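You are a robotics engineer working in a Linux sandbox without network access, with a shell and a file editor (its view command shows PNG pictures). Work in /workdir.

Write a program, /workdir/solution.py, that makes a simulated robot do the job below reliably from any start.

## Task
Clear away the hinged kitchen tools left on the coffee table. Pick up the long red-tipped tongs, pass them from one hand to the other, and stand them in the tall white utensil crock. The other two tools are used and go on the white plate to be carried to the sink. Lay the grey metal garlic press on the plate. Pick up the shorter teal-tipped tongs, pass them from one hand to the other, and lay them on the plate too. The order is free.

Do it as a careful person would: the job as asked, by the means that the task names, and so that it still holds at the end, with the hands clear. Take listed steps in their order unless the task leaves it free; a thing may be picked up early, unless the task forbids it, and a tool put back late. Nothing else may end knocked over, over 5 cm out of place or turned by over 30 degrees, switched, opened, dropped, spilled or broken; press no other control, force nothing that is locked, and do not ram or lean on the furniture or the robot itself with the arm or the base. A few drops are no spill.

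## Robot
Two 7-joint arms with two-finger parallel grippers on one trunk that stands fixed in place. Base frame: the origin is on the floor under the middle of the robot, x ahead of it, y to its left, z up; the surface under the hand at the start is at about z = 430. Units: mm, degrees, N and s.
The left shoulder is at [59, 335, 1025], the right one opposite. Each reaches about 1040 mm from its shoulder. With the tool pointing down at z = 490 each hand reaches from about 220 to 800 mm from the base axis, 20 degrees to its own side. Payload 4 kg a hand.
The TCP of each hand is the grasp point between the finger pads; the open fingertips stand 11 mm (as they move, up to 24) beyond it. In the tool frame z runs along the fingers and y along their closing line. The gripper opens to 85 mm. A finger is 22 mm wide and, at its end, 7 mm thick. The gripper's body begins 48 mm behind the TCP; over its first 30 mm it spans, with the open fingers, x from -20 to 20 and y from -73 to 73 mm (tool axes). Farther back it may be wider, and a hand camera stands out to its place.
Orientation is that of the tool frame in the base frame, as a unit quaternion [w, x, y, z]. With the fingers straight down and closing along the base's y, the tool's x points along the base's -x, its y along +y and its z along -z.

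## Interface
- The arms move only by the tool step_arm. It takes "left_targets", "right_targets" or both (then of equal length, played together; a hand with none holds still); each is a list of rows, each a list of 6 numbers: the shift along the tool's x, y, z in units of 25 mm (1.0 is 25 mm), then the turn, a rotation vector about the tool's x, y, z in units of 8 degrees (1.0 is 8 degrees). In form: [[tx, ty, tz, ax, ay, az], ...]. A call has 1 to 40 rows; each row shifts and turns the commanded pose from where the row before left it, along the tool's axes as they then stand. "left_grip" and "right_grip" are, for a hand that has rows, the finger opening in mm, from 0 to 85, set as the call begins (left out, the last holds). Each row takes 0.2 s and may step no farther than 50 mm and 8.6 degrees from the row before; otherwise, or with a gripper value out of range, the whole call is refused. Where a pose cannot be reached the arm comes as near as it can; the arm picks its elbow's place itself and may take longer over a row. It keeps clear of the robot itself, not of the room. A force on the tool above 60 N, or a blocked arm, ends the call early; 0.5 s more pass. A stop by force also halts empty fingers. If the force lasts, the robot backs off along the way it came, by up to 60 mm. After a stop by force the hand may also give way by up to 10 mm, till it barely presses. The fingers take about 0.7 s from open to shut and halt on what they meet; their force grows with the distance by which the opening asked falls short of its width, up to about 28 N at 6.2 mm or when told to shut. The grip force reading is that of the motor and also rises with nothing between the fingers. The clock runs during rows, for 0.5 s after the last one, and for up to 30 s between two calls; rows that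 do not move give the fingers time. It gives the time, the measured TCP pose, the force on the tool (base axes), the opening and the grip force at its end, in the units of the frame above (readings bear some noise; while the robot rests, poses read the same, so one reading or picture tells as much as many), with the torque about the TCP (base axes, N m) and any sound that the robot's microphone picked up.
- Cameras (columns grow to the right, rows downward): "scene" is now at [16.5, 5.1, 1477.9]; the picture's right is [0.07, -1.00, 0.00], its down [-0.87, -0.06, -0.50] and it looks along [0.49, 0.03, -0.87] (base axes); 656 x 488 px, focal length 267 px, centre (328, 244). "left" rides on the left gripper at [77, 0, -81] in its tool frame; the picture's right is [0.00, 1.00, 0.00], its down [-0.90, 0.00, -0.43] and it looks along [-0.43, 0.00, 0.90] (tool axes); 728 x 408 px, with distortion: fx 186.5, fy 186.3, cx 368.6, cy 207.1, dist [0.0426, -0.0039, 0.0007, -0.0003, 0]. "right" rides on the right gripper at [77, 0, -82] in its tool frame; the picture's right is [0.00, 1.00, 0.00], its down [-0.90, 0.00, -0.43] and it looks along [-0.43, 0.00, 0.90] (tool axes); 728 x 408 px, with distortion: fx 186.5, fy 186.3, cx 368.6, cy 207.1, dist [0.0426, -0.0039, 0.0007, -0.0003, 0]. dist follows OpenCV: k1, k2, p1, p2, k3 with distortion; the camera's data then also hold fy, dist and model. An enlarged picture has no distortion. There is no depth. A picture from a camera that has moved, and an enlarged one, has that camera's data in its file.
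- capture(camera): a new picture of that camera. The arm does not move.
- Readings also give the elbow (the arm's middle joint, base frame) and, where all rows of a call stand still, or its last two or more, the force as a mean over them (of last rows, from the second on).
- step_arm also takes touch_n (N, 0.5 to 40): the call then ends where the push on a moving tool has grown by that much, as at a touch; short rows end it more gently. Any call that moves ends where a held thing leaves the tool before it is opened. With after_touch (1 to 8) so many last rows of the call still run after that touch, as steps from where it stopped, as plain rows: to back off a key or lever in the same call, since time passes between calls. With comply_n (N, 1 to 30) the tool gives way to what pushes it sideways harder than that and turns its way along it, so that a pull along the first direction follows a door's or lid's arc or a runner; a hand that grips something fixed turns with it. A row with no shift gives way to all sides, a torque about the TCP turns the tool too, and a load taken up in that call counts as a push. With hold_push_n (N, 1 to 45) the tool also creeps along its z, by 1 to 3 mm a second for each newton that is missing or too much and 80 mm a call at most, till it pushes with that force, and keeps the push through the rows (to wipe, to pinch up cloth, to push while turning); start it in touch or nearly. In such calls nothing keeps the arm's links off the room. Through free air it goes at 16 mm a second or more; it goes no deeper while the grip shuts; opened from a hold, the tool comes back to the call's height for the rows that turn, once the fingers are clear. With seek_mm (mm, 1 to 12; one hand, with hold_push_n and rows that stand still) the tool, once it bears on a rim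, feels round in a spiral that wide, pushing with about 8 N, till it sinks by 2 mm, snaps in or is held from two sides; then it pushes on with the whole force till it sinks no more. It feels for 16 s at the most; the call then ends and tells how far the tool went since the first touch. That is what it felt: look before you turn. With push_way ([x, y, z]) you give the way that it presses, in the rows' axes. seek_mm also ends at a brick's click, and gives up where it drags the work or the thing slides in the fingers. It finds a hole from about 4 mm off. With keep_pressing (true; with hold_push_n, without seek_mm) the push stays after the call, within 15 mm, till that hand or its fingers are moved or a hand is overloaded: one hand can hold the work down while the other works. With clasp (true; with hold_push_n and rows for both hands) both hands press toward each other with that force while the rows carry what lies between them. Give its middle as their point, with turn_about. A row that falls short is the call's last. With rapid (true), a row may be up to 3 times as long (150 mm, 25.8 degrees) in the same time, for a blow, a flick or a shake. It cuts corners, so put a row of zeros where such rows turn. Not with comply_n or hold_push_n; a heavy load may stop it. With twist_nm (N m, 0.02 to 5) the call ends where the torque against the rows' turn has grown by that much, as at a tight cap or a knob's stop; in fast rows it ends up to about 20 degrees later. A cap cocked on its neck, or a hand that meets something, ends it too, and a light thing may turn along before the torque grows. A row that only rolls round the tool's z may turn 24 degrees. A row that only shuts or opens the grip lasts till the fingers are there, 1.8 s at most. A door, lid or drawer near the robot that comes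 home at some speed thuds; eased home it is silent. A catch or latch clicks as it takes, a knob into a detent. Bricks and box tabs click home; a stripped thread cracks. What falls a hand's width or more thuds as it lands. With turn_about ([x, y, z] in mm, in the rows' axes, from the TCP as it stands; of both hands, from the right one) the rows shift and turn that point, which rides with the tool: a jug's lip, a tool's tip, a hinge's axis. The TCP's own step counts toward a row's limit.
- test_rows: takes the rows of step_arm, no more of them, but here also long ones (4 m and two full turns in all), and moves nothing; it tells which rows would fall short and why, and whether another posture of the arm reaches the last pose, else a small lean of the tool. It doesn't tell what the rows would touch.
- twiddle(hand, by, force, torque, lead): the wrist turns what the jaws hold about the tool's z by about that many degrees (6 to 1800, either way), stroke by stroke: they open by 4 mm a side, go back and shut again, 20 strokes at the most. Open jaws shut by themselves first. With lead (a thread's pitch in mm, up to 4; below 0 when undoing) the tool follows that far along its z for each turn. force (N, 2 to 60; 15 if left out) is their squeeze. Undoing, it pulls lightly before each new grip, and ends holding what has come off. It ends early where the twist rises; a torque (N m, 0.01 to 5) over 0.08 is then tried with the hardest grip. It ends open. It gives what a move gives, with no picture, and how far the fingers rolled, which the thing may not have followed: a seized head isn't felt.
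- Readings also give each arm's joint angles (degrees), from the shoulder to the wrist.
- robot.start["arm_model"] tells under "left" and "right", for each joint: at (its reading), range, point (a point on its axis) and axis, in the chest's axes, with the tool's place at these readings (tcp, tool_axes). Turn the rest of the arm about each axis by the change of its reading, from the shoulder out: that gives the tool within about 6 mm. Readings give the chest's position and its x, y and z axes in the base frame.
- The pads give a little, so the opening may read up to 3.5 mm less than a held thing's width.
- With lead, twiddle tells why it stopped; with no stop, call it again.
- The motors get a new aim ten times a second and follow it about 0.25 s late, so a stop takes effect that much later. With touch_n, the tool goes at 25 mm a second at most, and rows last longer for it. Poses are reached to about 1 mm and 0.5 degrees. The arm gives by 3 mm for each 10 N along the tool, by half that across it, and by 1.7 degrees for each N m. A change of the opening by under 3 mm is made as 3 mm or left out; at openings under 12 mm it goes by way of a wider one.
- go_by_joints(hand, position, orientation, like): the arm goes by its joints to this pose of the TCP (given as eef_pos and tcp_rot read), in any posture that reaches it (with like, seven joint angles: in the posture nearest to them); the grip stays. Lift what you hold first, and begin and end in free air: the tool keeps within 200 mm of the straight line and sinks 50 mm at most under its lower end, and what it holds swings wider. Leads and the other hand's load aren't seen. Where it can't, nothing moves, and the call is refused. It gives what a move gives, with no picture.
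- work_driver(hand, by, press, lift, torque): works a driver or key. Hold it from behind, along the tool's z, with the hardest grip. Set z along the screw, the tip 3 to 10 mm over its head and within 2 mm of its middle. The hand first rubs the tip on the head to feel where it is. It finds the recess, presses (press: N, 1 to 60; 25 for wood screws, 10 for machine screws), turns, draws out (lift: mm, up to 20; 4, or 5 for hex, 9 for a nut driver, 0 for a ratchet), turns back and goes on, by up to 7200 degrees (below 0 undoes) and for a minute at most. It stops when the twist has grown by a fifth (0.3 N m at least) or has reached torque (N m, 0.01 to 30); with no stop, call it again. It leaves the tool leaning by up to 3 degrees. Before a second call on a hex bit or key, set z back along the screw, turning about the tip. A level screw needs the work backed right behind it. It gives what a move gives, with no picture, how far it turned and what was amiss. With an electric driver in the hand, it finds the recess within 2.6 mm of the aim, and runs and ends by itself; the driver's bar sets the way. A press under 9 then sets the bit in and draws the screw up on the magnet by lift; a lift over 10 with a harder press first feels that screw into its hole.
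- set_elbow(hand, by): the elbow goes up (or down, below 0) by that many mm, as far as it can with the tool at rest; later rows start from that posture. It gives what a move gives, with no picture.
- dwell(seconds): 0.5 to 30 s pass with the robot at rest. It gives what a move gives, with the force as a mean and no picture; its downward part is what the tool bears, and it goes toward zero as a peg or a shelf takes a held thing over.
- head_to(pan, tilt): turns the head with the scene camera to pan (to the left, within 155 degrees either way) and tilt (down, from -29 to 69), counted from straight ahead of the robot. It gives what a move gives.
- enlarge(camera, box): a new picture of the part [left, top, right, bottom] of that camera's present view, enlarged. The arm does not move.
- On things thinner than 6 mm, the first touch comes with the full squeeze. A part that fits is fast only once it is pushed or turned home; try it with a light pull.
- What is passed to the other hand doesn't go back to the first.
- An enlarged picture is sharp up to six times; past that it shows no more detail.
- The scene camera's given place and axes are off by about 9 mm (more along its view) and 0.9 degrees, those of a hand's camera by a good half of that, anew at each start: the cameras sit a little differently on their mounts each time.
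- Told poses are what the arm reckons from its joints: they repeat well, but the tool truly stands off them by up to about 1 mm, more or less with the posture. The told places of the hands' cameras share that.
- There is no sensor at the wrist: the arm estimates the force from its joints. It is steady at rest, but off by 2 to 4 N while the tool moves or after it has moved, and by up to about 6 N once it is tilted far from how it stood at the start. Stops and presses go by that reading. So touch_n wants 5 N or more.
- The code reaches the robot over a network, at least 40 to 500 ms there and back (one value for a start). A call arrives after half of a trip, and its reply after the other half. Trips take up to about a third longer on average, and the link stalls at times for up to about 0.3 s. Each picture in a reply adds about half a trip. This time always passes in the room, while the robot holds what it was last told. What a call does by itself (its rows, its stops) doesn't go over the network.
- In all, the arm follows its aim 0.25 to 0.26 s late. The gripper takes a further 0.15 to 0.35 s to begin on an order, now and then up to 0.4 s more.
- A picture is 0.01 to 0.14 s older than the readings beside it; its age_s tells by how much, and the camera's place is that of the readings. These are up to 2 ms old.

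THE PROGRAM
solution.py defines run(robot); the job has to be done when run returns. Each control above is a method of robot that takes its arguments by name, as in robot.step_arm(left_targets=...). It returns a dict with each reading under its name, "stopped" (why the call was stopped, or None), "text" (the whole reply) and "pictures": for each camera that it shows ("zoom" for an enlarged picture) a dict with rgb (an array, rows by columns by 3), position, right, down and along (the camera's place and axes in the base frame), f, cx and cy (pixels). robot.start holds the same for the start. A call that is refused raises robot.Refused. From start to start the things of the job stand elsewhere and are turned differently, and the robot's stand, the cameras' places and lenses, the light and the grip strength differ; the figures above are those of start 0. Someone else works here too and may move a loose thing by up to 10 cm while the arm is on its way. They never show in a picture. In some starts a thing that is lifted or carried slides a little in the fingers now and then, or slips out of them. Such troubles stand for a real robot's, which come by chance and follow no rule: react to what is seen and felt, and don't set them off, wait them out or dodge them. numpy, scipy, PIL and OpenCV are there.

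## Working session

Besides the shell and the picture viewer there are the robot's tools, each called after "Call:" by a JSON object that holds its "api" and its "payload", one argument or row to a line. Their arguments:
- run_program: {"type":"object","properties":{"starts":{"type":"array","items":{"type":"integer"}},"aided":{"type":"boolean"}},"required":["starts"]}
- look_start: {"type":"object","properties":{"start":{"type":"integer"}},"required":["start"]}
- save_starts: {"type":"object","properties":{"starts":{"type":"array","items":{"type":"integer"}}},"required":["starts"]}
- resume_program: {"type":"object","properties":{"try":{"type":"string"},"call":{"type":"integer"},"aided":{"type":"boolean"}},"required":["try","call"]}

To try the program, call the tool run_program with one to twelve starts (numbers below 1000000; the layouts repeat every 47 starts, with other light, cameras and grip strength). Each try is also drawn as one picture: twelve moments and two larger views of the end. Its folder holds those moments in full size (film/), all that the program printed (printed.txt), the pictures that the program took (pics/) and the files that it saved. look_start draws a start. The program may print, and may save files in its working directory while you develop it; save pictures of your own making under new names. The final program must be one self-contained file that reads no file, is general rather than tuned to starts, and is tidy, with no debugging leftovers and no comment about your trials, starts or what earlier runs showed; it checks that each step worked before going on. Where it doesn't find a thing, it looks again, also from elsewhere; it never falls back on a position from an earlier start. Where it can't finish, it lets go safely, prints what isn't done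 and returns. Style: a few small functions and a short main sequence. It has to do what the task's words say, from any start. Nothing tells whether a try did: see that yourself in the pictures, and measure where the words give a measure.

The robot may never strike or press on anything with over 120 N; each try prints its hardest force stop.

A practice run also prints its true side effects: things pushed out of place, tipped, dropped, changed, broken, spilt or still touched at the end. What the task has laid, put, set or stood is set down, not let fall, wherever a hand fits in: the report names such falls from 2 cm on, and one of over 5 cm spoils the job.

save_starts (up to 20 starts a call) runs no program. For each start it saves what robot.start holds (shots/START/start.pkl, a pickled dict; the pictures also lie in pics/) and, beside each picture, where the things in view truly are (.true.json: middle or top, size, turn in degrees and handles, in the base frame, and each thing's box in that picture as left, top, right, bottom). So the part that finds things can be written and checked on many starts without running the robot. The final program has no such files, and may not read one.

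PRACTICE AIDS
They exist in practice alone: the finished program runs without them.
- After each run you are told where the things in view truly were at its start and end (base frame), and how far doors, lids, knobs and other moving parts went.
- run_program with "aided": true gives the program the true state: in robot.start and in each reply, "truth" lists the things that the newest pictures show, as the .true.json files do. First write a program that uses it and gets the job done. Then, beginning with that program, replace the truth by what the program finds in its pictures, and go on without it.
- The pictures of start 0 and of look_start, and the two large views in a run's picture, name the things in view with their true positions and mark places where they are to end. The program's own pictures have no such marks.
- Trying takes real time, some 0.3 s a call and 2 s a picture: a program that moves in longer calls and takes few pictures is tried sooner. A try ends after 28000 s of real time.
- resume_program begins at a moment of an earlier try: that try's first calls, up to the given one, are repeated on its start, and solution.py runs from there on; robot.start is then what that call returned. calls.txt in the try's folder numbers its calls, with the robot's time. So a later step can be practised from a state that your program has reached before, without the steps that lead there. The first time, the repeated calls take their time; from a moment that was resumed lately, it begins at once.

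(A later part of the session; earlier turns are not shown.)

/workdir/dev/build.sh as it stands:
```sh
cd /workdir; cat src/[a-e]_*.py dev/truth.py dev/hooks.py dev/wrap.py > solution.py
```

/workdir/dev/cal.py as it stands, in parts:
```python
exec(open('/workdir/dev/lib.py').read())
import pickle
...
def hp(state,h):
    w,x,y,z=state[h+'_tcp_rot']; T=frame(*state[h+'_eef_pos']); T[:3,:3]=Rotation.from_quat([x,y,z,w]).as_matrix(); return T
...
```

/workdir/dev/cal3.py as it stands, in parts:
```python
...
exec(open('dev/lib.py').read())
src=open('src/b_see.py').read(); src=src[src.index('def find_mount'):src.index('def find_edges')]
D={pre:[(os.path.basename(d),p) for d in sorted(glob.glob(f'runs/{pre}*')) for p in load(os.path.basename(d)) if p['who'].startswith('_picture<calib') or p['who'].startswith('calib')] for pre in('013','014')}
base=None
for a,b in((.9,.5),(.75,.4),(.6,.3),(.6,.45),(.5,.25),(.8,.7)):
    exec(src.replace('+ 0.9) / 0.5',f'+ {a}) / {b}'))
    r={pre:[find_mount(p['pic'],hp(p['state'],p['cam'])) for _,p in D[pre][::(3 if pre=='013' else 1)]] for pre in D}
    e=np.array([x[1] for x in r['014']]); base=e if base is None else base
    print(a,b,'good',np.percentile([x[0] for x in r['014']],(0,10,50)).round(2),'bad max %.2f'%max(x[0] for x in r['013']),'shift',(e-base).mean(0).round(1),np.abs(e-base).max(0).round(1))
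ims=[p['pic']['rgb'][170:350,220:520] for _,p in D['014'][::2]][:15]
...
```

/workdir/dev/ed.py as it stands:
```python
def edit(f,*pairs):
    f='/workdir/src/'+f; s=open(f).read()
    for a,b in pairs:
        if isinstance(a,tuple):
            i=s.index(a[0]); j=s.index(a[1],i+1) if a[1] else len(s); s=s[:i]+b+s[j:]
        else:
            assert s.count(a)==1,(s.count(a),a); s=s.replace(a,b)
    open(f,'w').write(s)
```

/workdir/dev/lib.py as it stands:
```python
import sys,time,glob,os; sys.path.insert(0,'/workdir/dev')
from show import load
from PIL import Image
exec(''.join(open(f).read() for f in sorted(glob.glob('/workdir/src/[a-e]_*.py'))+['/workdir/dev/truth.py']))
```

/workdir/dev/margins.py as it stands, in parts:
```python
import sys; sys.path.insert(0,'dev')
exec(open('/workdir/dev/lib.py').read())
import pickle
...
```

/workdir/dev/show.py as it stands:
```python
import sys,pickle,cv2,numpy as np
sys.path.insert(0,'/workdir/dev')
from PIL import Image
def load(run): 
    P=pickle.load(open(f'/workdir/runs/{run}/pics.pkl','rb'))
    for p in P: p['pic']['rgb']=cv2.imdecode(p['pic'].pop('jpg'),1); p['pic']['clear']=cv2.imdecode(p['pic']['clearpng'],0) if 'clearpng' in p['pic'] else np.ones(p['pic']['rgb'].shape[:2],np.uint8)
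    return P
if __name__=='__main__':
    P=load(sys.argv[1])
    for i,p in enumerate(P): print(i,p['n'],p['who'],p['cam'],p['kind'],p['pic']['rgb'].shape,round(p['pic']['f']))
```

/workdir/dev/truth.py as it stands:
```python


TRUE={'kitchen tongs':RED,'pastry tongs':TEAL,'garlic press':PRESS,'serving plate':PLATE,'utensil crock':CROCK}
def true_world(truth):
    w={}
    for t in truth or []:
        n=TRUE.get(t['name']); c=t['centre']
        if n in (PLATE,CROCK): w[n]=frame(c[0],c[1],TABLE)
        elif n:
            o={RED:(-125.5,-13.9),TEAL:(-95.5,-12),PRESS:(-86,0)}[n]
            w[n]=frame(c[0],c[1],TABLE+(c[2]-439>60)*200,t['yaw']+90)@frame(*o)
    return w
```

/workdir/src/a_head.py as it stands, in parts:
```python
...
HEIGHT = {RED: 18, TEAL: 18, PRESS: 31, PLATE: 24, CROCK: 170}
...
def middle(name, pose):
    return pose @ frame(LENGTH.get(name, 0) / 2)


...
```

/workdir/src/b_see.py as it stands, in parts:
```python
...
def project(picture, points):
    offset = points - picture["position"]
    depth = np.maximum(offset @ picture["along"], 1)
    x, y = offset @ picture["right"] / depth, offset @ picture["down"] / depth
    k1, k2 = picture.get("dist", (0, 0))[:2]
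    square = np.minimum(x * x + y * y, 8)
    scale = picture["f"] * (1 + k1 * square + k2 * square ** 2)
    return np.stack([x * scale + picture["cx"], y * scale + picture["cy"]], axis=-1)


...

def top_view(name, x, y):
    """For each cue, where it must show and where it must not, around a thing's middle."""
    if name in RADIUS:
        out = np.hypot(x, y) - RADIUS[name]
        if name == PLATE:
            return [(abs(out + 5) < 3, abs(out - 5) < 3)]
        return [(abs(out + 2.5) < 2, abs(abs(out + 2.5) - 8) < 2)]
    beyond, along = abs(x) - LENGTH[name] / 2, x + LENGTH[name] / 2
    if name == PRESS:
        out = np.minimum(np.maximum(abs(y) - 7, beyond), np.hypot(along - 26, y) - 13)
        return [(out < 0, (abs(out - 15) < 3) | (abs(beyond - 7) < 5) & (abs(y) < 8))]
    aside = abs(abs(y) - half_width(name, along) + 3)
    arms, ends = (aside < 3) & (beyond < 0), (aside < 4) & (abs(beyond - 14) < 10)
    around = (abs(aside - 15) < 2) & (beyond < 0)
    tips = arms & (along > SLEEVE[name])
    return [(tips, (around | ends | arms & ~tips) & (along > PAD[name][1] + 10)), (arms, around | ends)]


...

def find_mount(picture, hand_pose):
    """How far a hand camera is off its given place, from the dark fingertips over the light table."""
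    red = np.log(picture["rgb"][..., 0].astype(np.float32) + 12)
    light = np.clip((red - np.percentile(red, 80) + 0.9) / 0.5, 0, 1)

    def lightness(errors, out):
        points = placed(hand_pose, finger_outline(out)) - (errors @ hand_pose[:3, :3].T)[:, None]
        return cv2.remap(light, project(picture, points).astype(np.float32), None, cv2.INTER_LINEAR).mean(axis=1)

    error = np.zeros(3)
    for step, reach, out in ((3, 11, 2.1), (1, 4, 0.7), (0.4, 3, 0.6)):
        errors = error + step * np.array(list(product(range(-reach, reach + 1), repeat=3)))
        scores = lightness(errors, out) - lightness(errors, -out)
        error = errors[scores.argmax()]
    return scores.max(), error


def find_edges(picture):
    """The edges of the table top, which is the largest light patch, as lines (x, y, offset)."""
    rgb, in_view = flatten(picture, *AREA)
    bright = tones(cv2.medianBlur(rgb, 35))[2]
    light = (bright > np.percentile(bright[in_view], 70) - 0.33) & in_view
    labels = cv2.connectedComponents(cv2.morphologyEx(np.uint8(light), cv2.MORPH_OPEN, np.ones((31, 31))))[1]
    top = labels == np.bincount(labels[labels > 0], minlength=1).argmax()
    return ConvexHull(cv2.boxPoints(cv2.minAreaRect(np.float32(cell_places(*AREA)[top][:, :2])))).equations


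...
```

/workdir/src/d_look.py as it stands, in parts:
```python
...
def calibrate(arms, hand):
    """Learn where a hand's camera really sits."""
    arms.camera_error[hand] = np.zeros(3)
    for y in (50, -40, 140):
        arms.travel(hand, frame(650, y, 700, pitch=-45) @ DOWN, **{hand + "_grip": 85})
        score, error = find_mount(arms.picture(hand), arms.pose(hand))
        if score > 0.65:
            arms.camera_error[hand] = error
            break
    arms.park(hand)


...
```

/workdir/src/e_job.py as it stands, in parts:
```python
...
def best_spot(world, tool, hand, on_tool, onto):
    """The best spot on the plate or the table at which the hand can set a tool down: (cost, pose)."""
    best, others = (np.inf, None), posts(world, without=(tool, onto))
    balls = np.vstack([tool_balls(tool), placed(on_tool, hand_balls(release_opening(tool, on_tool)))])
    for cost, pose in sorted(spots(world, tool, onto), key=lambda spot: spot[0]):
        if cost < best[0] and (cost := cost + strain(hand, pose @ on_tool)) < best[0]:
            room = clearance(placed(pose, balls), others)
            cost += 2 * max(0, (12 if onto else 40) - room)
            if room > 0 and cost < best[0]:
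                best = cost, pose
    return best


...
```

View /workdir/dev/m.png

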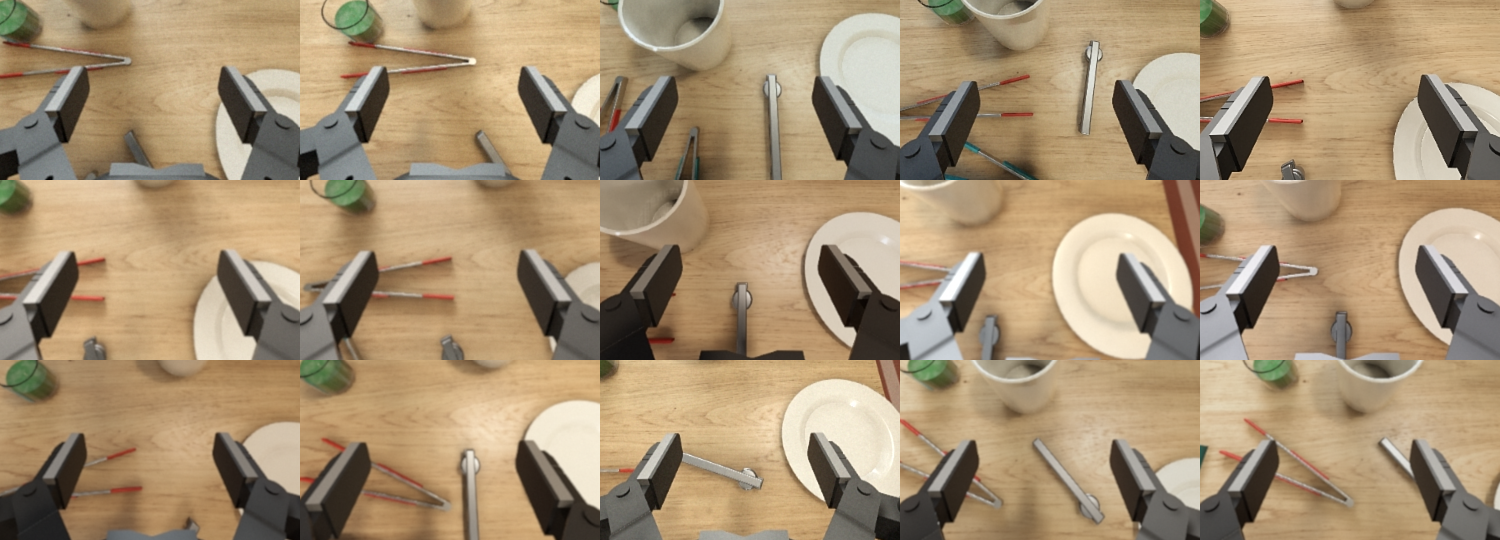

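```bash
cd /workdir && python3 - <<'P'
import sys; sys.path.insert(0,'dev')
from cal import hp
exec(open('dev/lib.py').read())
D={pre:[(os.path.basename(d),p) for d in sorted(glob.glob(f'runs/{pre}*')) for p in load(os.path.basename(d)) if 'calib' in p['who']] for pre in('013','014')}
base=np.array([find_mount(p['pic'],hp(p['state'],p['cam']))[1] for _,p in D['014']])
def finger_outline(out):
    corners = np.array([(-10.5 - out, 43.5 - out, -22), (-9.5 - out, 43.5 - out, 11 + out), (9, 43.5 - out, 10 + out)])
    edge = np.vstack([np.linspace(corners[0], corners[1], 12), np.linspace(corners[1], corners[2], 12)])
    return np.vstack([edge, edge * (1, -1, 1)])
src=open('src/b_see.py').read(); src=src[src.index('def find_mount'):src.index('def find_edges')]
for a,b in((.9,.5),(1.,.6)):
    exec(src.replace('+ 0.9) / 0.5',f'+ {a}) / {b}'))
    r={pre:[find_mount(p['pic'],hp(p['state'],p['cam'])) for _,p in D[pre][::(2 if pre=='013' else 1)]] for pre in D}
    e=np.array([x[1] for x in r['014']])
    print(a,b,'good',np.percentile([x[0] for x in r['014']],(0,10,50)).round(2),'bad max %.2f'%max(x[0] for x in r['013']),'shift',(e-base).mean(0).round(1),(e-base).std(0).round(1),np.abs(e-base).max(0).round(1))
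# residual errors in the tool frame of the hand looks, with the calibration that the runs used
E=[]
for d in sorted(glob.glob('runs/014*')):
    for p in load(os.path.basename(d)):
        if p['cam']!='scene' and p.get('match') and p['truth'] and norm(p['raw']-p['pic']['position'])>0:
            m=p['match'][0]; w=true_world(p['truth'])
            if m[1]=='top_view' and m[0] in w:
                T=hp(p['state'],p['cam']); D_=(m[-1][1]-middle(m[0],w[m[0]]))[:3,3]*(1,1,0); E.append((m[0],m[-1][0],*(T[:3,:3].T@D_)[:2]))
for n in HEIGHT:
    v=np.array([e[1:] for e in E if e[0]==n]); print(n,len(v),v.mean(0).round(2),v.std(0).round(2),v.min(0).round(2),v.max(0).round(2))
P
```

```text
0.9 0.5 good [0.91 0.92 0.95] bad max 0.53 shift [-0.1  0.   0.2] [0.3 0.  0.3] [0.8 0.  0.8]
1.0 0.6 good [0.84 0.87 0.92] bad max 0.51 shift [-0.1  0.   0.3] [0.2 0.  0.3] [0.6 0.  0.8]
red tongs 20 [0.73 0.17 1.03] [0.05 2.03 1.22] [ 0.6  -3.91 -1.45] [0.8  3.   3.11]
teal tongs 21 [ 0.7  -2.72 -1.54] [0.06 1.75 1.63] [ 0.49 -6.01 -5.39] [0.78 0.61 2.67]
garlic press 24 [ 0.86  0.54 -0.65] [0.08 1.63 1.15] [ 0.68 -2.24 -2.38] [0.94 3.41 1.62]
plate 22 [ 0.59  0.11 -0.52] [0.07 2.01 1.14] [ 0.49 -3.02 -2.18] [0.69 3.67 1.97]
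crock 9 [ 0.52  0.55 -2.39] [0.03 2.2  3.68] [ 0.46 -2.34 -7.91] [0.57 4.84 3.32]
```

```bash
cd /workdir && python3 - <<'P'
import sys; sys.path.insert(0,'dev')
from ed import edit
edit('b_see.py',
(('def finger_outline','def find_mount'),'''def finger_outline(out):
    """Points along the free edges of the open fingers' pads, moved outward by out."""
    corners = np.array([(-10.5 - out, 43.5 - out, -22), (-9.5 - out, 43.5 - out, 11 + out), (9, 43.5 - out, 10 + out)])
    edges = np.linspace(corners[:2], corners[1:], 12).reshape(-1, 3)
    return np.vstack([edges, edges * (1, -1, 1)])


'''),('from the dark fingertips over the light table','from the dark pads over the light table'))
edit('d_look.py',('score > 0.65','score > 0.75'))
P
sh dev/build.sh
cat > dev/ends.py <<'P'
# ends.py prefix: last plate and crock zooms of each run
exec(open('/workdir/dev/lib.py').read())
ims=[]
for d in sorted(glob.glob(f'/workdir/runs/{sys.argv[1]}*')):
    Z=[p for p in load(os.path.basename(d)) if p['kind']=='zoom' and p['cam']=='scene'][-2:]
    im=np.hstack([cv2.resize(p['pic']['rgb'][:,100:560],(276,293)) for p in Z]); cv2.putText(im,d.split('_')[-1],(4,16),0,.6,(255,255,0),2); ims.append(im)
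while len(ims)%3: ims.append(ims[0]*0)
Image.fromarray(np.vstack([np.hstack(ims[i:i+3]) for i in range(0,len(ims),3)])).save('/workdir/dev/m.png')
P
python3 dev/ends.py 014
```

```text
(no output)
```

View /workdir/dev/m.png

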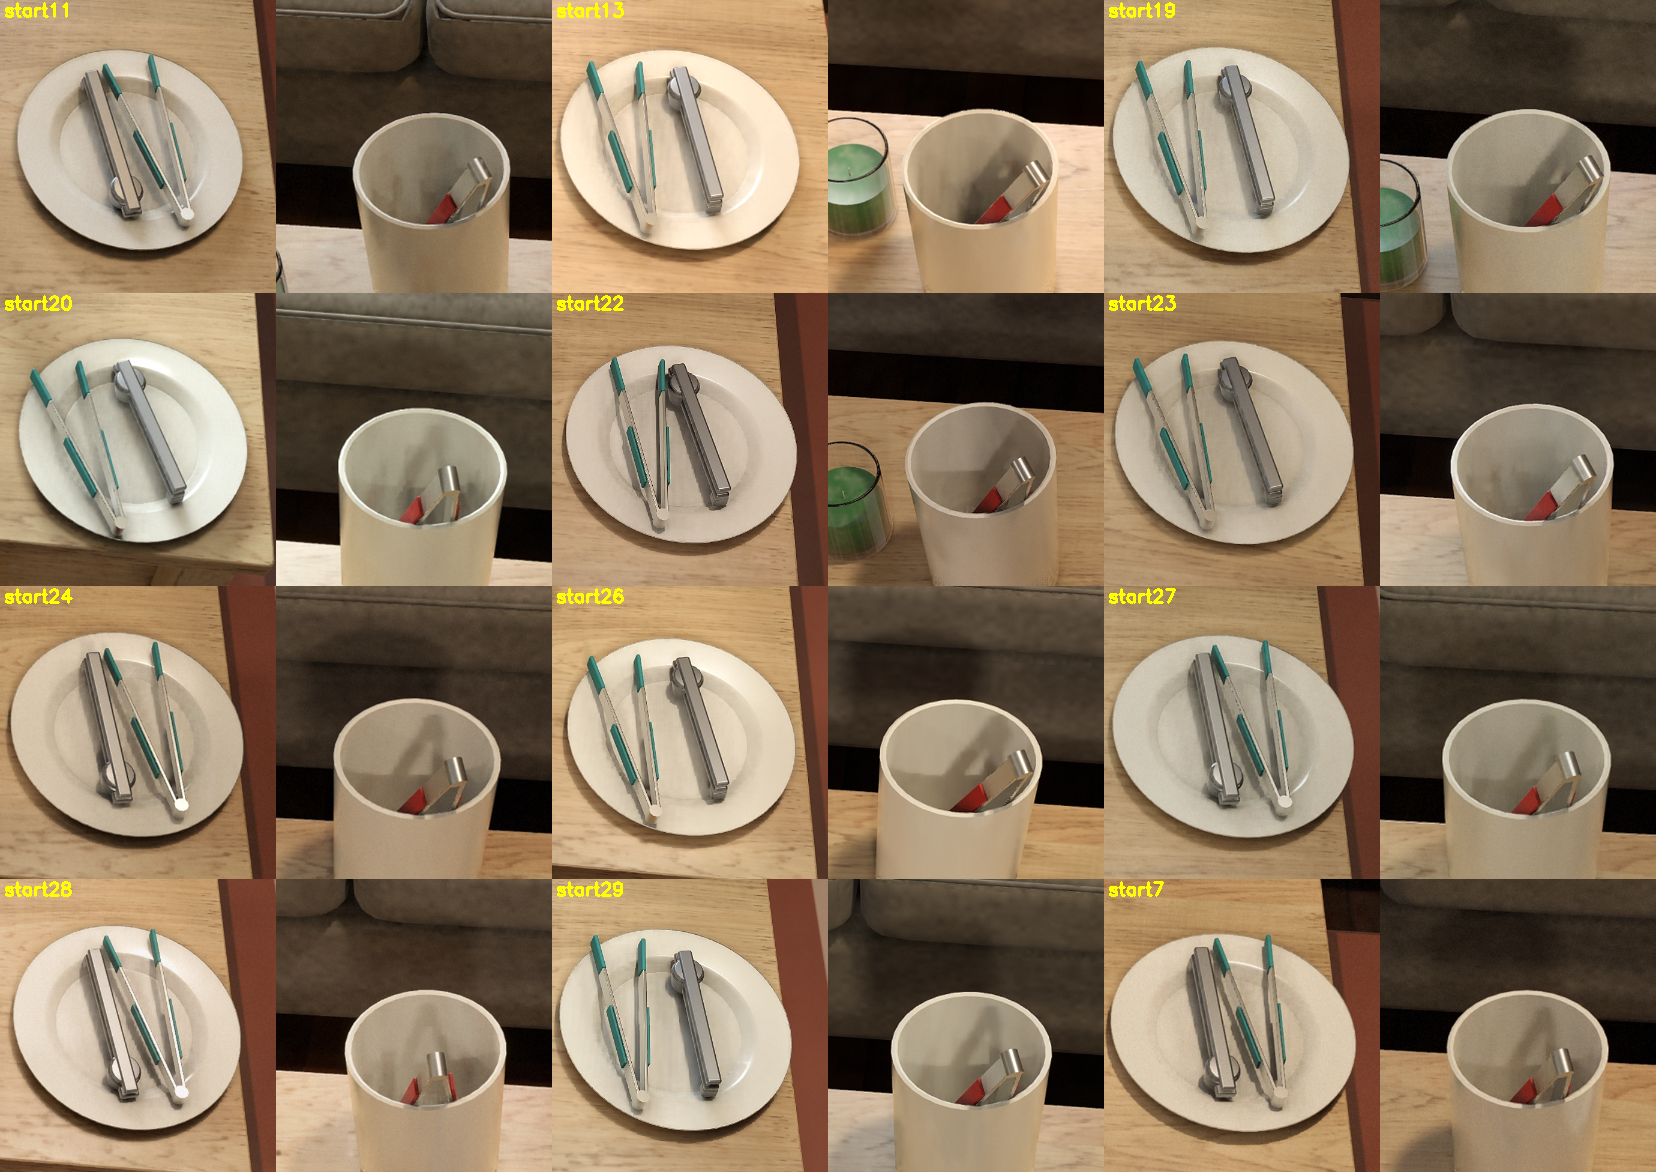

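```bash
cd /workdir && python3 - <<'P'
import sys; sys.path.insert(0,'dev')
from ed import edit
edit('e_job.py',('(12 if onto else 40)','(8 if onto else 40)'))
P
sh dev/build.sh
```

```text
(no output)
```

Call:
{"api": "run_program", "payload": {
  "starts": [30,31,33,34,36,37,38,39,40,41,42,43],
  "aided": true
}}

```text
start 30: the program ran to its end; ended at 268 s after 139 calls; force stops 0; side effects: none; picture: runs/015_start30/film.png
truly, at the start (base frame, mm): kitchen tongs middle [709.0, 286.0, 439.0], turned -14.0 degrees; utensil crock middle [862.0, 88.0, 515.0], turned 15.0 degrees; garlic press middle [429.0, 123.0, 442.0], turned -165.0 degrees; serving plate middle [559.0, -176.0, 442.0], turned -152.0 degrees; pastry tongs middle [466.0, 327.0, 439.0], turned -109.0 degrees
truly, at the end (base frame, mm): kitchen tongs middle [846.0, 61.0, 557.0], turned 118.0 degrees; utensil crock middle [862.0, 88.0, 515.0], turned 15.0 degrees; garlic press middle [566.0, -196.0, 452.0], turned 107.0 degrees; serving plate middle [559.0, -176.0, 442.0], turned -152.0 degrees; pastry tongs middle [540.0, -125.0, 462.0], turned -75.0 degrees; book Country Kitchens middle [625.0, 560.0, 442.0], turned 84.0 degrees; garlic press lever middle [584.0, -190.0, 465.0], turned to -0.0 degrees (shut 0.0, open 150.0)
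truly, parts that move: pastry tongs arm turns from 0 (shut) to 14 (open) degrees: -0 at the start, -0 to 13.5 on the way, -0 at the end; garlic press lever turns from 0 (shut) to 150 (open) degrees: -0 at the start, -0 to -0 on the way, -0 at the end; kitchen tongs arm turns from 0 (shut) to 14 (open) degrees: -0 at the start, -0 to 13.5 on the way, -0 at the end
All three tools are cleared away.

start 31: the program ran to its end; ended at 360 s after 175 calls; force stops 0; side effects: none; picture: runs/015_start31/film.png
truly, at the start (base frame, mm): kitchen tongs middle [777.0, 262.0, 439.0], turned 1.0 degrees; utensil crock middle [920.0, 86.0, 515.0], turned 3.0 degrees; garlic press middle [678.0, 226.0, 442.0], turned 163.0 degrees; serving plate middle [659.0, -175.0, 442.0], turned -29.0 degrees; pastry tongs middle [516.0, 328.0, 439.0], turned -92.0 degrees; book Country Kitchens middle [659.0, 560.0, 442.0], turned 84.0 degrees; garlic press lever middle [684.0, 243.0, 457.0], turned to -0.0 degrees (shut 0.0, open 150.0); pastry tongs arm middle [517.0, 299.0, 438.0], turned to -0.0 degrees (shut 0.0, open 14.0); succulent middle [869.0, 550.0, 482.0], turned 0.0 degrees
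truly, at the end (base frame, mm): kitchen tongs middle [897.0, 60.0, 561.0], turned 115.0 degrees; utensil crock middle [920.0, 86.0, 515.0], turned 3.0 degrees; garlic press middle [666.0, -154.0, 452.0], turned 74.0 degrees; serving plate middle [658.0, -174.0, 442.0], turned -29.0 degrees; pastry tongs middle [647.0, -198.0, 459.0], turned -104.0 degrees; book Country Kitchens middle [659.0, 560.0, 442.0], turned 84.0 degrees; pastry tongs arm middle [642.0, -226.0, 461.0], turned to -0.0 degrees (shut 0.0, open 14.0)
truly, parts that move: garlic press lever turns from 0 (shut) to 150 (open) degrees: -0 at the start, -0 to -0 on the way, -0 at the end; pastry tongs arm turns from 0 (shut) to 14 (open) degrees: -0 at the start, -0 to 13.5 on the way, -0 at the end; kitchen tongs arm turns from 0 (shut) to 14 (open) degrees: -0 at the start, -0 to 13.5 on the way, -0 at the end
the red tongs slipped out of the left hand
All three tools are cleared away.

start 33: the program ran to its end; ended at 319 s after 175 calls; force stops 0; side effects: none; picture: runs/015_start33/film.png
truly, at the start (base frame, mm): kitchen tongs middle [748.0, 206.0, 439.0], turned 11.0 degrees; utensil crock middle [902.0, 149.0, 515.0], turned 105.0 degrees; garlic press middle [493.0, 73.0, 442.0], turned 54.0 degrees; serving plate middle [749.0, -212.0, 442.0], turned 31.0 degrees; pastry tongs middle [486.0, 283.0, 439.0], turned 28.0 degrees; book Country Kitchens middle [658.0, 510.0, 442.0], turned 84.0 degrees; pastry tongs arm middle [510.0, 298.0, 439.0], turned to -0.0 degrees (shut 0.0, open 14.0)
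truly, at the end (base frame, mm): kitchen tongs middle [887.0, 121.0, 557.0], turned 120.0 degrees; utensil crock middle [902.0, 149.0, 515.0], turned 105.0 degrees; garlic press middle [754.0, -244.0, 456.0], turned -72.0 degrees; serving plate middle [749.0, -212.0, 442.0], turned 31.0 degrees; pastry tongs middle [747.0, -163.0, 461.0], turned -93.0 degrees; book Country Kitchens middle [658.0, 510.0, 442.0], turned 84.0 degrees
truly, parts that move: pastry tongs arm turns from 0 (shut) to 14 (open) degrees: -0 at the start, -0 to 13.5 on the way, -0 at the end; garlic press lever turns from 0 (shut) to 150 (open) degrees: -0 at the start, -0 to 0.1 on the way, 0 at the end; kitchen tongs arm turns from 0 (shut) to 14 (open) degrees: -0 at the start, -0 to 13.5 on the way, -0 at the end
the garlic press slipped out of the right hand
All three tools are cleared away.

start 34: the program ran to its end; ended at 251 s after 133 calls; force stops 0; side effects: none; picture: runs/015_start34/film.png
truly, at the start (base frame, mm): kitchen tongs middle [679.0, 275.0, 439.0], turned 0.0 degrees; utensil crock middle [880.0, 59.0, 515.0], turned -2.0 degrees; garlic press middle [543.0, -60.0, 442.0], turned 26.0 degrees; serving plate middle [779.0, -197.0, 442.0], turned 171.0 degrees; pastry tongs middle [494.0, 187.0, 439.0], turned 106.0 degrees; garlic press lever middle [551.0, -76.0, 457.0], turned to -0.0 degrees (shut 0.0, open 150.0)
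truly, at the end (base frame, mm): kitchen tongs middle [865.0, 34.0, 557.0], turned 120.0 degrees; utensil crock middle [880.0, 59.0, 515.0], turned -2.0 degrees; garlic press middle [776.0, -176.0, 453.0], turned -80.0 degrees; serving plate middle [779.0, -197.0, 442.0], turned 171.0 degrees; pastry tongs middle [779.0, -215.0, 459.0], turned -79.0 degrees; book Country Kitchens middle [614.0, 560.0, 442.0], turned 84.0 degrees
truly, parts that move: garlic press lever turns from 0 (shut) to 150 (open) degrees: -0 at the start, -0 to -0 on the way, -0 at the end; pastry tongs arm turns from 0 (shut) to 14 (open) degrees: -0 at the start, -0 to 13.5 on the way, -0 at the end; kitchen tongs arm turns from 0 (shut) to 14 (open) degrees: -0 at the start, -0 to 13.5 on the way, -0 at the end
All three tools are cleared away.

start 36: the program ran to its end; ended at 232 s after 134 calls; force stops 0; side effects: none; picture: runs/015_start36/film.png
truly, at the start (base frame, mm): kitchen tongs middle [667.0, 191.0, 439.0], turned -164.0 degrees; utensil crock middle [866.0, 93.0, 515.0], turned -11.0 degrees; garlic press middle [542.0, -11.0, 442.0], turned -106.0 degrees; serving plate middle [704.0, -203.0, 442.0], turned -92.0 degrees; pastry tongs middle [483.0, 222.0, 439.0], turned -19.0 degrees; kitchen tongs arm middle [634.0, 179.0, 439.0], turned to -0.0 degrees (shut 0.0, open 14.0); pastry tongs arm middle [510.0, 214.0, 439.0], turned to -0.0 degrees (shut 0.0, open 14.0); jar candle middle [850.0, 245.0, 475.0], turned 0.0 degrees; book Country Kitchens middle [590.0, 465.0, 442.0], turned 84.0 degrees; succulent middle [800.0, 455.0, 482.0], turned 0.0 degrees
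truly, at the end (base frame, mm): kitchen tongs middle [849.0, 68.0, 557.0], turned 117.0 degrees; utensil crock middle [866.0, 93.0, 515.0], turned -11.0 degrees; garlic press middle [700.0, -180.0, 453.0], turned -78.0 degrees; serving plate middle [704.0, -203.0, 442.0], turned -92.0 degrees; pastry tongs middle [704.0, -219.0, 459.0], turned -78.0 degrees; book Country Kitchens middle [590.0, 465.0, 442.0], turned 84.0 degrees; succulent middle [800.0, 455.0, 482.0], turned 0.0 degrees
truly, parts that move: kitchen tongs arm turns from 0 (shut) to 14 (open) degrees: -0 at the start, -0 to 13.5 on the way, -0 at the end; pastry tongs arm turns from 0 (shut) to 14 (open) degrees: -0 at the start, -0 to 13.5 on the way, -0 at the end; garlic press lever turns from 0 (shut) to 150 (open) degrees: -0 at the start, -0 to 0.1 on the way, -0 at the end
All three tools are cleared away.

start 37: the program ran to its end; ended at 299 s after 154 calls; force stops 0; side effects: none; picture: runs/015_start37/film.png
truly, at the start (base frame, mm): kitchen tongs middle [598.0, 262.0, 439.0], turned -6.0 degrees; utensil crock middle [802.0, 124.0, 515.0], turned -96.0 degrees; garlic press middle [501.0, -43.0, 442.0], turned 176.0 degrees; serving plate middle [868.0, -218.0, 442.0], turned 108.0 degrees; pastry tongs middle [448.0, 167.0, 439.0], turned -3.0 degrees
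truly, at the end (base frame, mm): kitchen tongs middle [786.0, 99.0, 557.0], turned 118.0 degrees; utensil crock middle [802.0, 124.0, 515.0], turned -96.0 degrees; garlic press middle [870.0, -240.0, 453.0], turned 97.0 degrees; serving plate middle [868.0, -218.0, 442.0], turned 108.0 degrees; pastry tongs middle [861.0, -174.0, 461.0], turned -86.0 degrees; book Country Kitchens middle [624.0, 510.0, 442.0], turned 84.0 degrees
truly, parts that move: kitchen tongs arm turns from 0 (shut) to 14 (open) degrees: -0 at the start, -0 to 13.5 on the way, -0 at the end; pastry tongs arm turns from 0 (shut) to 14 (open) degrees: -0 at the start, -0 to 13.5 on the way, -0 at the end; garlic press lever turns from 0 (shut) to 150 (open) degrees: -0 at the start, -0 to -0 on the way, -0 at the end
the garlic press slipped out of the right hand
All three tools are cleared away.

start 38: the program ran to its end; ended at 231 s after 137 calls; force stops 0; side effects: none; picture: runs/015_start38/film.png
truly, at the start (base frame, mm): kitchen tongs middle [618.0, 286.0, 439.0], turned -7.0 degrees; utensil crock middle [905.0, 183.0, 515.0], turned 64.0 degrees; garlic press middle [657.0, 106.0, 442.0], turned -79.0 degrees; serving plate middle [771.0, -141.0, 442.0], turned 81.0 degrees; pastry tongs middle [479.0, 99.0, 439.0], turned 168.0 degrees; kitchen tongs arm middle [654.0, 284.0, 439.0], turned to -0.0 degrees (shut 0.0, open 14.0)
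truly, at the end (base frame, mm): kitchen tongs middle [899.0, 153.0, 557.0], turned 138.0 degrees; utensil crock middle [905.0, 183.0, 515.0], turned 64.0 degrees; garlic press middle [764.0, -120.0, 452.0], turned -75.0 degrees; serving plate middle [771.0, -141.0, 442.0], turned 81.0 degrees; pastry tongs middle [776.0, -155.0, 459.0], turned -74.0 degrees; book Country Kitchens middle [590.0, 574.0, 442.0], turned 84.0 degrees; succulent middle [800.0, 564.0, 482.0], turned 0.0 degrees
truly, parts that move: kitchen tongs arm turns from 0 (shut) to 14 (open) degrees: -0 at the start, -0 to 13.5 on the way, -0 at the end; garlic press lever turns from 0 (shut) to 150 (open) degrees: -0 at the start, -0 to -0 on the way, -0 at the end; pastry tongs arm turns from 0 (shut) to 14 (open) degrees: -0 at the start, -0 to 13.5 on the way, -0 at the end
All three tools are cleared away.

start 39: the program ran to its end; ended at 234 s after 135 calls; force stops 0; side effects: none; picture: runs/015_start39/film.png
truly, at the start (base frame, mm): kitchen tongs middle [712.0, 163.0, 439.0], turned 158.0 degrees; utensil crock middle [896.0, 89.0, 515.0], turned 24.0 degrees; garlic press middle [496.0, -31.0, 437.0], turned 94.0 degrees; serving plate middle [820.0, -266.0, 442.0], turned -161.0 degrees; pastry tongs middle [583.0, 205.0, 439.0], turned -165.0 degrees
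truly, at the end (base frame, mm): kitchen tongs middle [882.0, 63.0, 557.0], turned 123.0 degrees; utensil crock middle [896.0, 89.0, 515.0], turned 24.0 degrees; garlic press middle [821.0, -288.0, 452.0], turned 95.0 degrees; serving plate middle [817.0, -267.0, 442.0], turned -162.0 degrees; pastry tongs middle [816.0, -224.0, 461.0], turned -89.0 degrees; book Country Kitchens middle [664.0, 460.0, 442.0], turned 84.0 degrees
truly, parts that move: pastry tongs arm turns from 0 (shut) to 14 (open) degrees: -0 at the start, -0 to 13.5 on the way, -0 at the end; kitchen tongs arm turns from 0 (shut) to 14 (open) degrees: -0 at the start, -0 to 13.5 on the way, -0 at the end; garlic press lever turns from 0 (shut) to 150 (open) degrees: -0 at the start, -0 to 0.3 on the way, -0 at the end
All three tools are cleared away.

start 40: the program ran to its end; ended at 298 s after 174 calls; force stops 0; side effects: none; picture: runs/015_start40/film.png
truly, at the start (base frame, mm): kitchen tongs middle [774.0, 162.0, 439.0], turned 91.0 degrees; utensil crock middle [939.0, -72.0, 515.0], turned 157.0 degrees; garlic press middle [708.0, 22.0, 442.0], turned 152.0 degrees; serving plate middle [676.0, -208.0, 442.0], turned 89.0 degrees; pastry tongs middle [550.0, 65.0, 439.0], turned 158.0 degrees; book Country Kitchens middle [640.0, 462.0, 442.0], turned 84.0 degrees; kitchen tongs arm middle [771.0, 197.0, 439.0], turned to -0.0 degrees (shut 0.0, open 14.0); succulent middle [850.0, 452.0, 482.0], turned 0.0 degrees; jar candle middle [900.0, 242.0, 475.0], turned 0.0 degrees; garlic press lever middle [717.0, 38.0, 457.0], turned to -0.0 degrees (shut 0.0, open 150.0)
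truly, at the end (base frame, mm): kitchen tongs middle [920.0, -95.0, 557.0], turned 113.0 degrees; utensil crock middle [939.0, -72.0, 515.0], turned 157.0 degrees; garlic press middle [670.0, -186.0, 452.0], turned -79.0 degrees; serving plate middle [676.0, -208.0, 442.0], turned 89.0 degrees; pastry tongs middle [678.0, -226.0, 459.0], turned -78.0 degrees; book Country Kitchens middle [640.0, 462.0, 442.0], turned 84.0 degrees; pastry tongs arm middle [686.0, -253.0, 460.0], turned to -0.0 degrees (shut 0.0, open 14.0)
truly, parts that move: kitchen tongs arm turns from 0 (shut) to 14 (open) degrees: -0 at the start, -0 to 13.5 on the way, -0 at the end; garlic press lever turns from 0 (shut) to 150 (open) degrees: -0 at the start, -0 to -0 on the way, -0 at the end; pastry tongs arm turns from 0 (shut) to 14 (open) degrees: -0 at the start, -0 to 13.5 on the way, -0 at the end
no way to grip the garlic press
All three tools are cleared away.

start 41: the program ran to its end; ended at 290 s after 154 calls; force stops 0; side effects: none; picture: runs/015_start41/film.png
truly, at the start (base frame, mm): kitchen tongs middle [765.0, 180.0, 439.0], turned 179.0 degrees; utensil crock middle [896.0, -42.0, 515.0], turned -153.0 degrees; garlic press middle [558.0, 0.0, 442.0], turned 72.0 degrees; serving plate middle [616.0, -292.0, 442.0], turned -103.0 degrees; pastry tongs middle [525.0, 197.0, 439.0], turned 126.0 degrees
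truly, at the end (base frame, mm): kitchen tongs middle [878.0, -66.0, 557.0], turned 115.0 degrees; utensil crock middle [896.0, -42.0, 515.0], turned -153.0 degrees; garlic press middle [614.0, -271.0, 452.0], turned -86.0 degrees; serving plate middle [616.0, -292.0, 442.0], turned -103.0 degrees; pastry tongs middle [614.0, -308.0, 459.0], turned -86.0 degrees; book Country Kitchens middle [590.0, 400.0, 442.0], turned 84.0 degrees; pastry tongs arm middle [618.0, -336.0, 460.0], turned to -0.0 degrees (shut 0.0, open 14.0); garlic press lever middle [595.0, -273.0, 465.0], turned to -0.0 degrees (shut 0.0, open 150.0); succulent middle [800.0, 390.0, 482.0], turned 0.0 degrees
truly, parts that move: pastry tongs arm turns from 0 (shut) to 14 (open) degrees: -0 at the start, -0 to 13.5 on the way, -0 at the end; garlic press lever turns from 0 (shut) to 150 (open) degrees: -0 at the start, -0 to 0.1 on the way, -0 at the end; kitchen tongs arm turns from 0 (shut) to 14 (open) degrees: -0 at the start, -0 to 13.5 on the way, -0 at the end
All three tools are cleared away.

start 42: the program ran to its end; ended at 289 s after 165 calls; force stops 0; side effects: none; picture: runs/015_start42/film.png
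truly, at the start (base frame, mm): kitchen tongs middle [739.0, 181.0, 439.0], turned -175.0 degrees; utensil crock middle [865.0, 24.0, 515.0], turned 95.0 degrees; garlic press middle [663.0, 33.0, 442.0], turned 4.0 degrees; serving plate middle [667.0, -236.0, 442.0], turned -89.0 degrees; pastry tongs middle [528.0, 53.0, 439.0], turned 14.0 degrees
truly, at the end (base frame, mm): kitchen tongs middle [846.0, 2.0, 557.0], turned 114.0 degrees; utensil crock middle [865.0, 24.0, 515.0], turned 95.0 degrees; garlic press middle [661.0, -215.0, 452.0], turned -81.0 degrees; serving plate middle [667.0, -236.0, 442.0], turned -89.0 degrees; pastry tongs middle [668.0, -252.0, 459.0], turned -81.0 degrees; book Country Kitchens middle [640.0, 436.0, 442.0], turned 84.0 degrees; pastry tongs arm middle [675.0, -279.0, 460.0], turned to -0.0 degrees (shut 0.0, open 14.0); garlic press lever middle [642.0, -218.0, 465.0], turned to -0.0 degrees (shut 0.0, open 150.0)
truly, parts that move: garlic press lever turns from 0 (shut) to 150 (open) degrees: -0 at the start, -0 to -0 on the way, -0 at the end; pastry tongs arm turns from 0 (shut) to 14 (open) degrees: -0 at the start, -0 to 13.5 on the way, -0 at the end; kitchen tongs arm turns from 0 (shut) to 14 (open) degrees: -0 at the start, -0 to 13.5 on the way, -0 at the end
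no way to grip the red tongs
All three tools are cleared away.

start 43: the program ran to its end; ended at 230 s after 133 calls; force stops 0; side effects: none; picture: runs/015_start43/film.png
truly, at the start (base frame, mm): kitchen tongs middle [655.0, 185.0, 439.0], turned 168.0 degrees; utensil crock middle [858.0, 36.0, 515.0], turned -115.0 degrees; garlic press middle [611.0, -58.0, 442.0], turned 90.0 degrees; serving plate middle [728.0, -254.0, 442.0], turned 87.0 degrees; pastry tongs middle [453.0, -49.0, 439.0], turned -6.0 degrees
truly, at the end (base frame, mm): kitchen tongs middle [838.0, 12.0, 557.0], turned 109.0 degrees; utensil crock middle [858.0, 36.0, 515.0], turned -115.0 degrees; garlic press middle [731.0, -275.0, 452.0], turned 97.0 degrees; serving plate middle [728.0, -254.0, 442.0], turned 87.0 degrees; pastry tongs middle [722.0, -201.0, 462.0], turned -87.0 degrees; book Country Kitchens middle [590.0, 442.0, 442.0], turned 84.0 degrees; succulent middle [800.0, 432.0, 482.0], turned 0.0 degrees
truly, parts that move: garlic press lever turns from 0 (shut) to 150 (open) degrees: -0 at the start, -0 to -0 on the way, -0 at the end; kitchen tongs arm turns from 0 (shut) to 14 (open) degrees: -0 at the start, -0 to 13.5 on the way, -0 at the end; pastry tongs arm turns from 0 (shut) to 14 (open) degrees: -0 at the start, -0 to 13.5 on the way, -0 at the end
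All three tools are cleared away.
```

```bash
cd /workdir && sh dev/sum.sh 015 | cut -c1-170
```

```text
== 015_start30
   92 follow<try_route<travel<approach MOVED[kitchen tongs [709, 286, 439]->[663, 253, 439] y-11 t1]
   93 _picture<approach<pick<clear_away MOVED[kitchen tongs [663, 253, 439]->[647, 242, 439] y-9 t1]
   AGAIN red 0.62 moved 86 err -3,-2,-2
== 015_start31
   97 follow<pick<clear_away  3 (left hand): the held thing left the tool; the commanded pose i
   >>> the red tongs slipped out of the left hand
   STOCK scene 0.77 0.51 0.65 0.82 0.61 0.56 0.53 | red 6,-1,1 tea 13,3,-1 gar 38,-6,1 pla 8,2 cro 0,6 | tall [[920, 338], [875
== 015_start33
   30 follow<pick<clear_away  3 (right hand): the held thing left the tool; the commanded pose 
   >>> the garlic press slipped out of the right hand
   AGAIN gar 0.52 moved 10 err 8,8,91
   AGAIN gar 0.51 moved 10 err 5,5,95
   74 follow<try_route<travel<pass_over SLIDE pasl [-123, 0, 17, 0]->[-122, 0, 24, -3]
== 015_start34
   STOCK scene 0.83 0.52 0.52 0.77 0.56 0.43 0.53 | red -3,-3,0 tea 12,2,1 gar 42,16,179 pla 7,1 cro 2,5 | tall [[864, 340], [8
   STOCK scene 0.26 0.52 0.50 0.76 0.58 0.43 0.53 | red up tea 18,6,1 gar 48,20,179 pla 13,5 cro 8,9 | tall [[871, 344], [831, 
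== 015_start36
== 015_start37
   29 follow<pick<clear_away  3 (right hand): the held thing left the tool; the commanded pose 
   >>> the garlic press slipped out of the right hand
   42 follow<try_route<travel<approach MOVED[garlic press [498, -48, 442]->[551, 0, 442] y-179 t0]
   43 _picture<approach<pick<clear_away MOVED[garlic press [551, 0, 442]->[562, 9, 442] y-178 t0]
   AGAIN gar 0.91 moved 96 err 2,4,-1
== 015_start38
   49 follow<try_route<travel<approach MOVED[pastry tongs [479, 99, 439]->[540, 79, 439] y155 t1]
   50 _picture<approach<pick<clear_away MOVED[pastry tongs [540, 79, 439]->[548, 77, 439] y155 t1]
   AGAIN tea 0.69 moved 89 err -6,4,3
== 015_start39
   104 swing<park<pass_over<clear_away SWING
== 015_start40
   25 follow<try_route<travel<approach MOVED[garlic press [708, 22, 442]->[757, 13, 442] y164 t0]
   26 _picture<approach<pick<clear_away MOVED[garlic press [757, 13, 442]->[764, 12, 442] y168 t0]
   AGAIN gar 0.66 moved 78 err 1,3,-2
   27 feasible<try_route<travel<approach MOVED[garlic press [764, 12, 442]->[790, 8, 442] y174 t0]
   AGAIN gar 0.97 moved 38 err -0,1,-0
   >>> no way to grip the garlic press
   132 feasible<try_route<travel<pass_ove infeasible
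   133 feasible<try_route<travel<pass_ove infeasible
== 015_start41
== 015_start42
   >>> no way to grip the red tongs
== 015_start43
   113 follow<try_route<travel<stand SLIDE kitr [17, 1, -2, 145]->[9, -1, 3, 143]
   LOAD 0.53 slid 21 hinge [ 7. -0.  5.] a142
```

```bash
cd /workdir && sh dev/build.sh && python3 -c "import ast;ast.parse(open('solution.py').read())" && sed -n '28,56p' runs/015_start33/log.txt | cut -c1-210 && python3 - <<'P'
import sys; sys.path.insert(0,'dev')
from draw import *
P=load('015_start33'); a=[i for i,p in enumerate(P) if ('approach' in p['who'] or 'lay' in p['who'] or p['kind']=='zoom') and 30<p['n']<66]
print([(i,P[i]['n'],P[i]['who'][:30]) for i in a])
os.system('python3 dev/draw.py '+' '.join(f'015_start33:{i}' for i in [a[0]]+a[2:5]+a[6:8]))
P
```

```text
 24 test_ro feasible<try_route<travel<approach<pick      r ok r1
 25 step_ar follow<try_route<travel<approach             t50 r n5 [489,78,504,-36,-0,-15] F[0,-1,1] g85.1/0 q[71,91,44,66,-49,40,-63] r2
 26 capture _picture<approach<pick<clear_away            {'camera': 'right'} r1
>>> # AGAIN gar 0.91 moved 0.0 err -1,2,0
 27 step_ar follow<pick<clear_away                       t52 r n3 [489,77,495,-36,-0,-15] F[1,-1,1] g39.9/0 q[71,92,43,65,-50,40,-63] r3
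 28 step_ar follow<pick<clear_away                       t55 r n9 [490,77,459,-36,0,-15] F[-0,-1,0] g39.9/0 q[70,96,43,61,-50,39,-66] r4
 29 step_ar grip<pick<clear_away                         t56 r n1 [489,78,459,-36,0,-15] F[0,-1,0] g16.0/34 q[70,96,43,61,-50,39,-66] r3
 30 step_ar follow<pick<clear_away                       t58 r n3 [490,78,505,-36,0,-15] F[0,-0,1] g0.0/29 q[71,90,43,66,-48,39,-64] STOP stopped in row 3 (right hand): the held thing left the tool; the command
>>> the garlic press slipped out of the right hand
 31 step_ar grip<release<free_hands                      t59 r n1 [490,78,505,-36,0,-15] F[0,-0,1] g50.5/0 q[71,90,43,66,-48,39,-64] r3
 32 step_ar follow<release<free_hands                    t61 r n4 [475,87,583,-36,0,-15] F[-0,-0,-0] g50.5/0 q[75,81,44,73,-46,42,-63] r3
 33 test_ro feasible<try_route<park<free_hands           r ok r1
 34 step_ar follow<try_route<park<free_hands             t66 r n23 [452,-511,720,-0,-0,0] F[1,-2,1] g50.5/0 q[-20,46,7,110,-12,24,36] r10
 35 capture _picture<zoom<take_stock<take_stock          {'camera': 'scene'} r1
 36 enlarge _picture<zoom<take_stock<take_stock          {'camera': 'scene', 'box': [190, 180, 441, 324]} r1
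 37 capture _picture<zoom<take_stock<take_stock          {'camera': 'scene'} r8
 38 enlarge _picture<zoom<take_stock<take_stock          {'camera': 'scene', 'box': [352, 209, 419, 269]} r1
>>> # STOCK scene 0.87 0.83 0.66 0.84 0.58 0.04 0.04 | red 1,-5,1 tea -0,-3,-1 gar 1,6,93 pla -11,0 cro -4,-3 | tall [[911, 286], [884, 504]] flat 222
 39 test_ro feasible<try_route<travel<approach<pick      r ok r2
 40 step_ar follow<try_route<travel<approach             t79 r n24 [514,124,590,-42,-0,-15] F[-0,-0,1] g85.1/0 q[69,85,46,55,-40,54,-77] r11
 41 capture _picture<approach<pick<clear_away            {'camera': 'right'} r1
>>> # AGAIN gar 0.52 moved 10 err 8,8,91
 42 test_ro feasible<try_route<travel<approach<pick      r ok r1
 43 step_ar follow<try_route<travel<approach             t82 r n5 [522,125,504,-43,0,-15] F[-0,-1,1] g85.1/0 q[66,96,48,44,-43,54,-83] r3
 44 capture _picture<approach<pick<clear_away            {'camera': 'right'} r1
>>> # AGAIN gar 0.51 moved 10 err 5,5,95
 45 step_ar follow<pick<clear_away                       t84 r n3 [519,122,495,-40,-0,-15] F[0,-0,1] g40.3/0 q[67,96,46,46,-43,51,-79] r4
 46 step_ar follow<pick<clear_away                       t87 r n9 [519,121,459,-40,0,-15] F[-1,-1,2] g40.3/0 q[65,100,46,40,-42,51,-81] r5
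 47 step_ar grip<pick<clear_away                         t88 r n1 [518,121,460,-40,0,-15] F[-1,-1,2] g20.1/35 q[65,100,46,40,-42,51,-81] r3
[(9, 36, '_picture<zoom<take_stock<take_'), (11, 38, '_picture<zoom<take_stock<take_'), (12, 41, '_picture<approach<pick<clear_a'), (13, 44, '_picture<approach<pick<clear_a'), (14, 51, '_picture<lay<clear_away'), (16, 60, '_picture<zoom<take_stock<take_'), (18, 62, '_picture<zoom<take_stock<take_'), (19, 65, '_picture<approach<pick<clear_a')]
```

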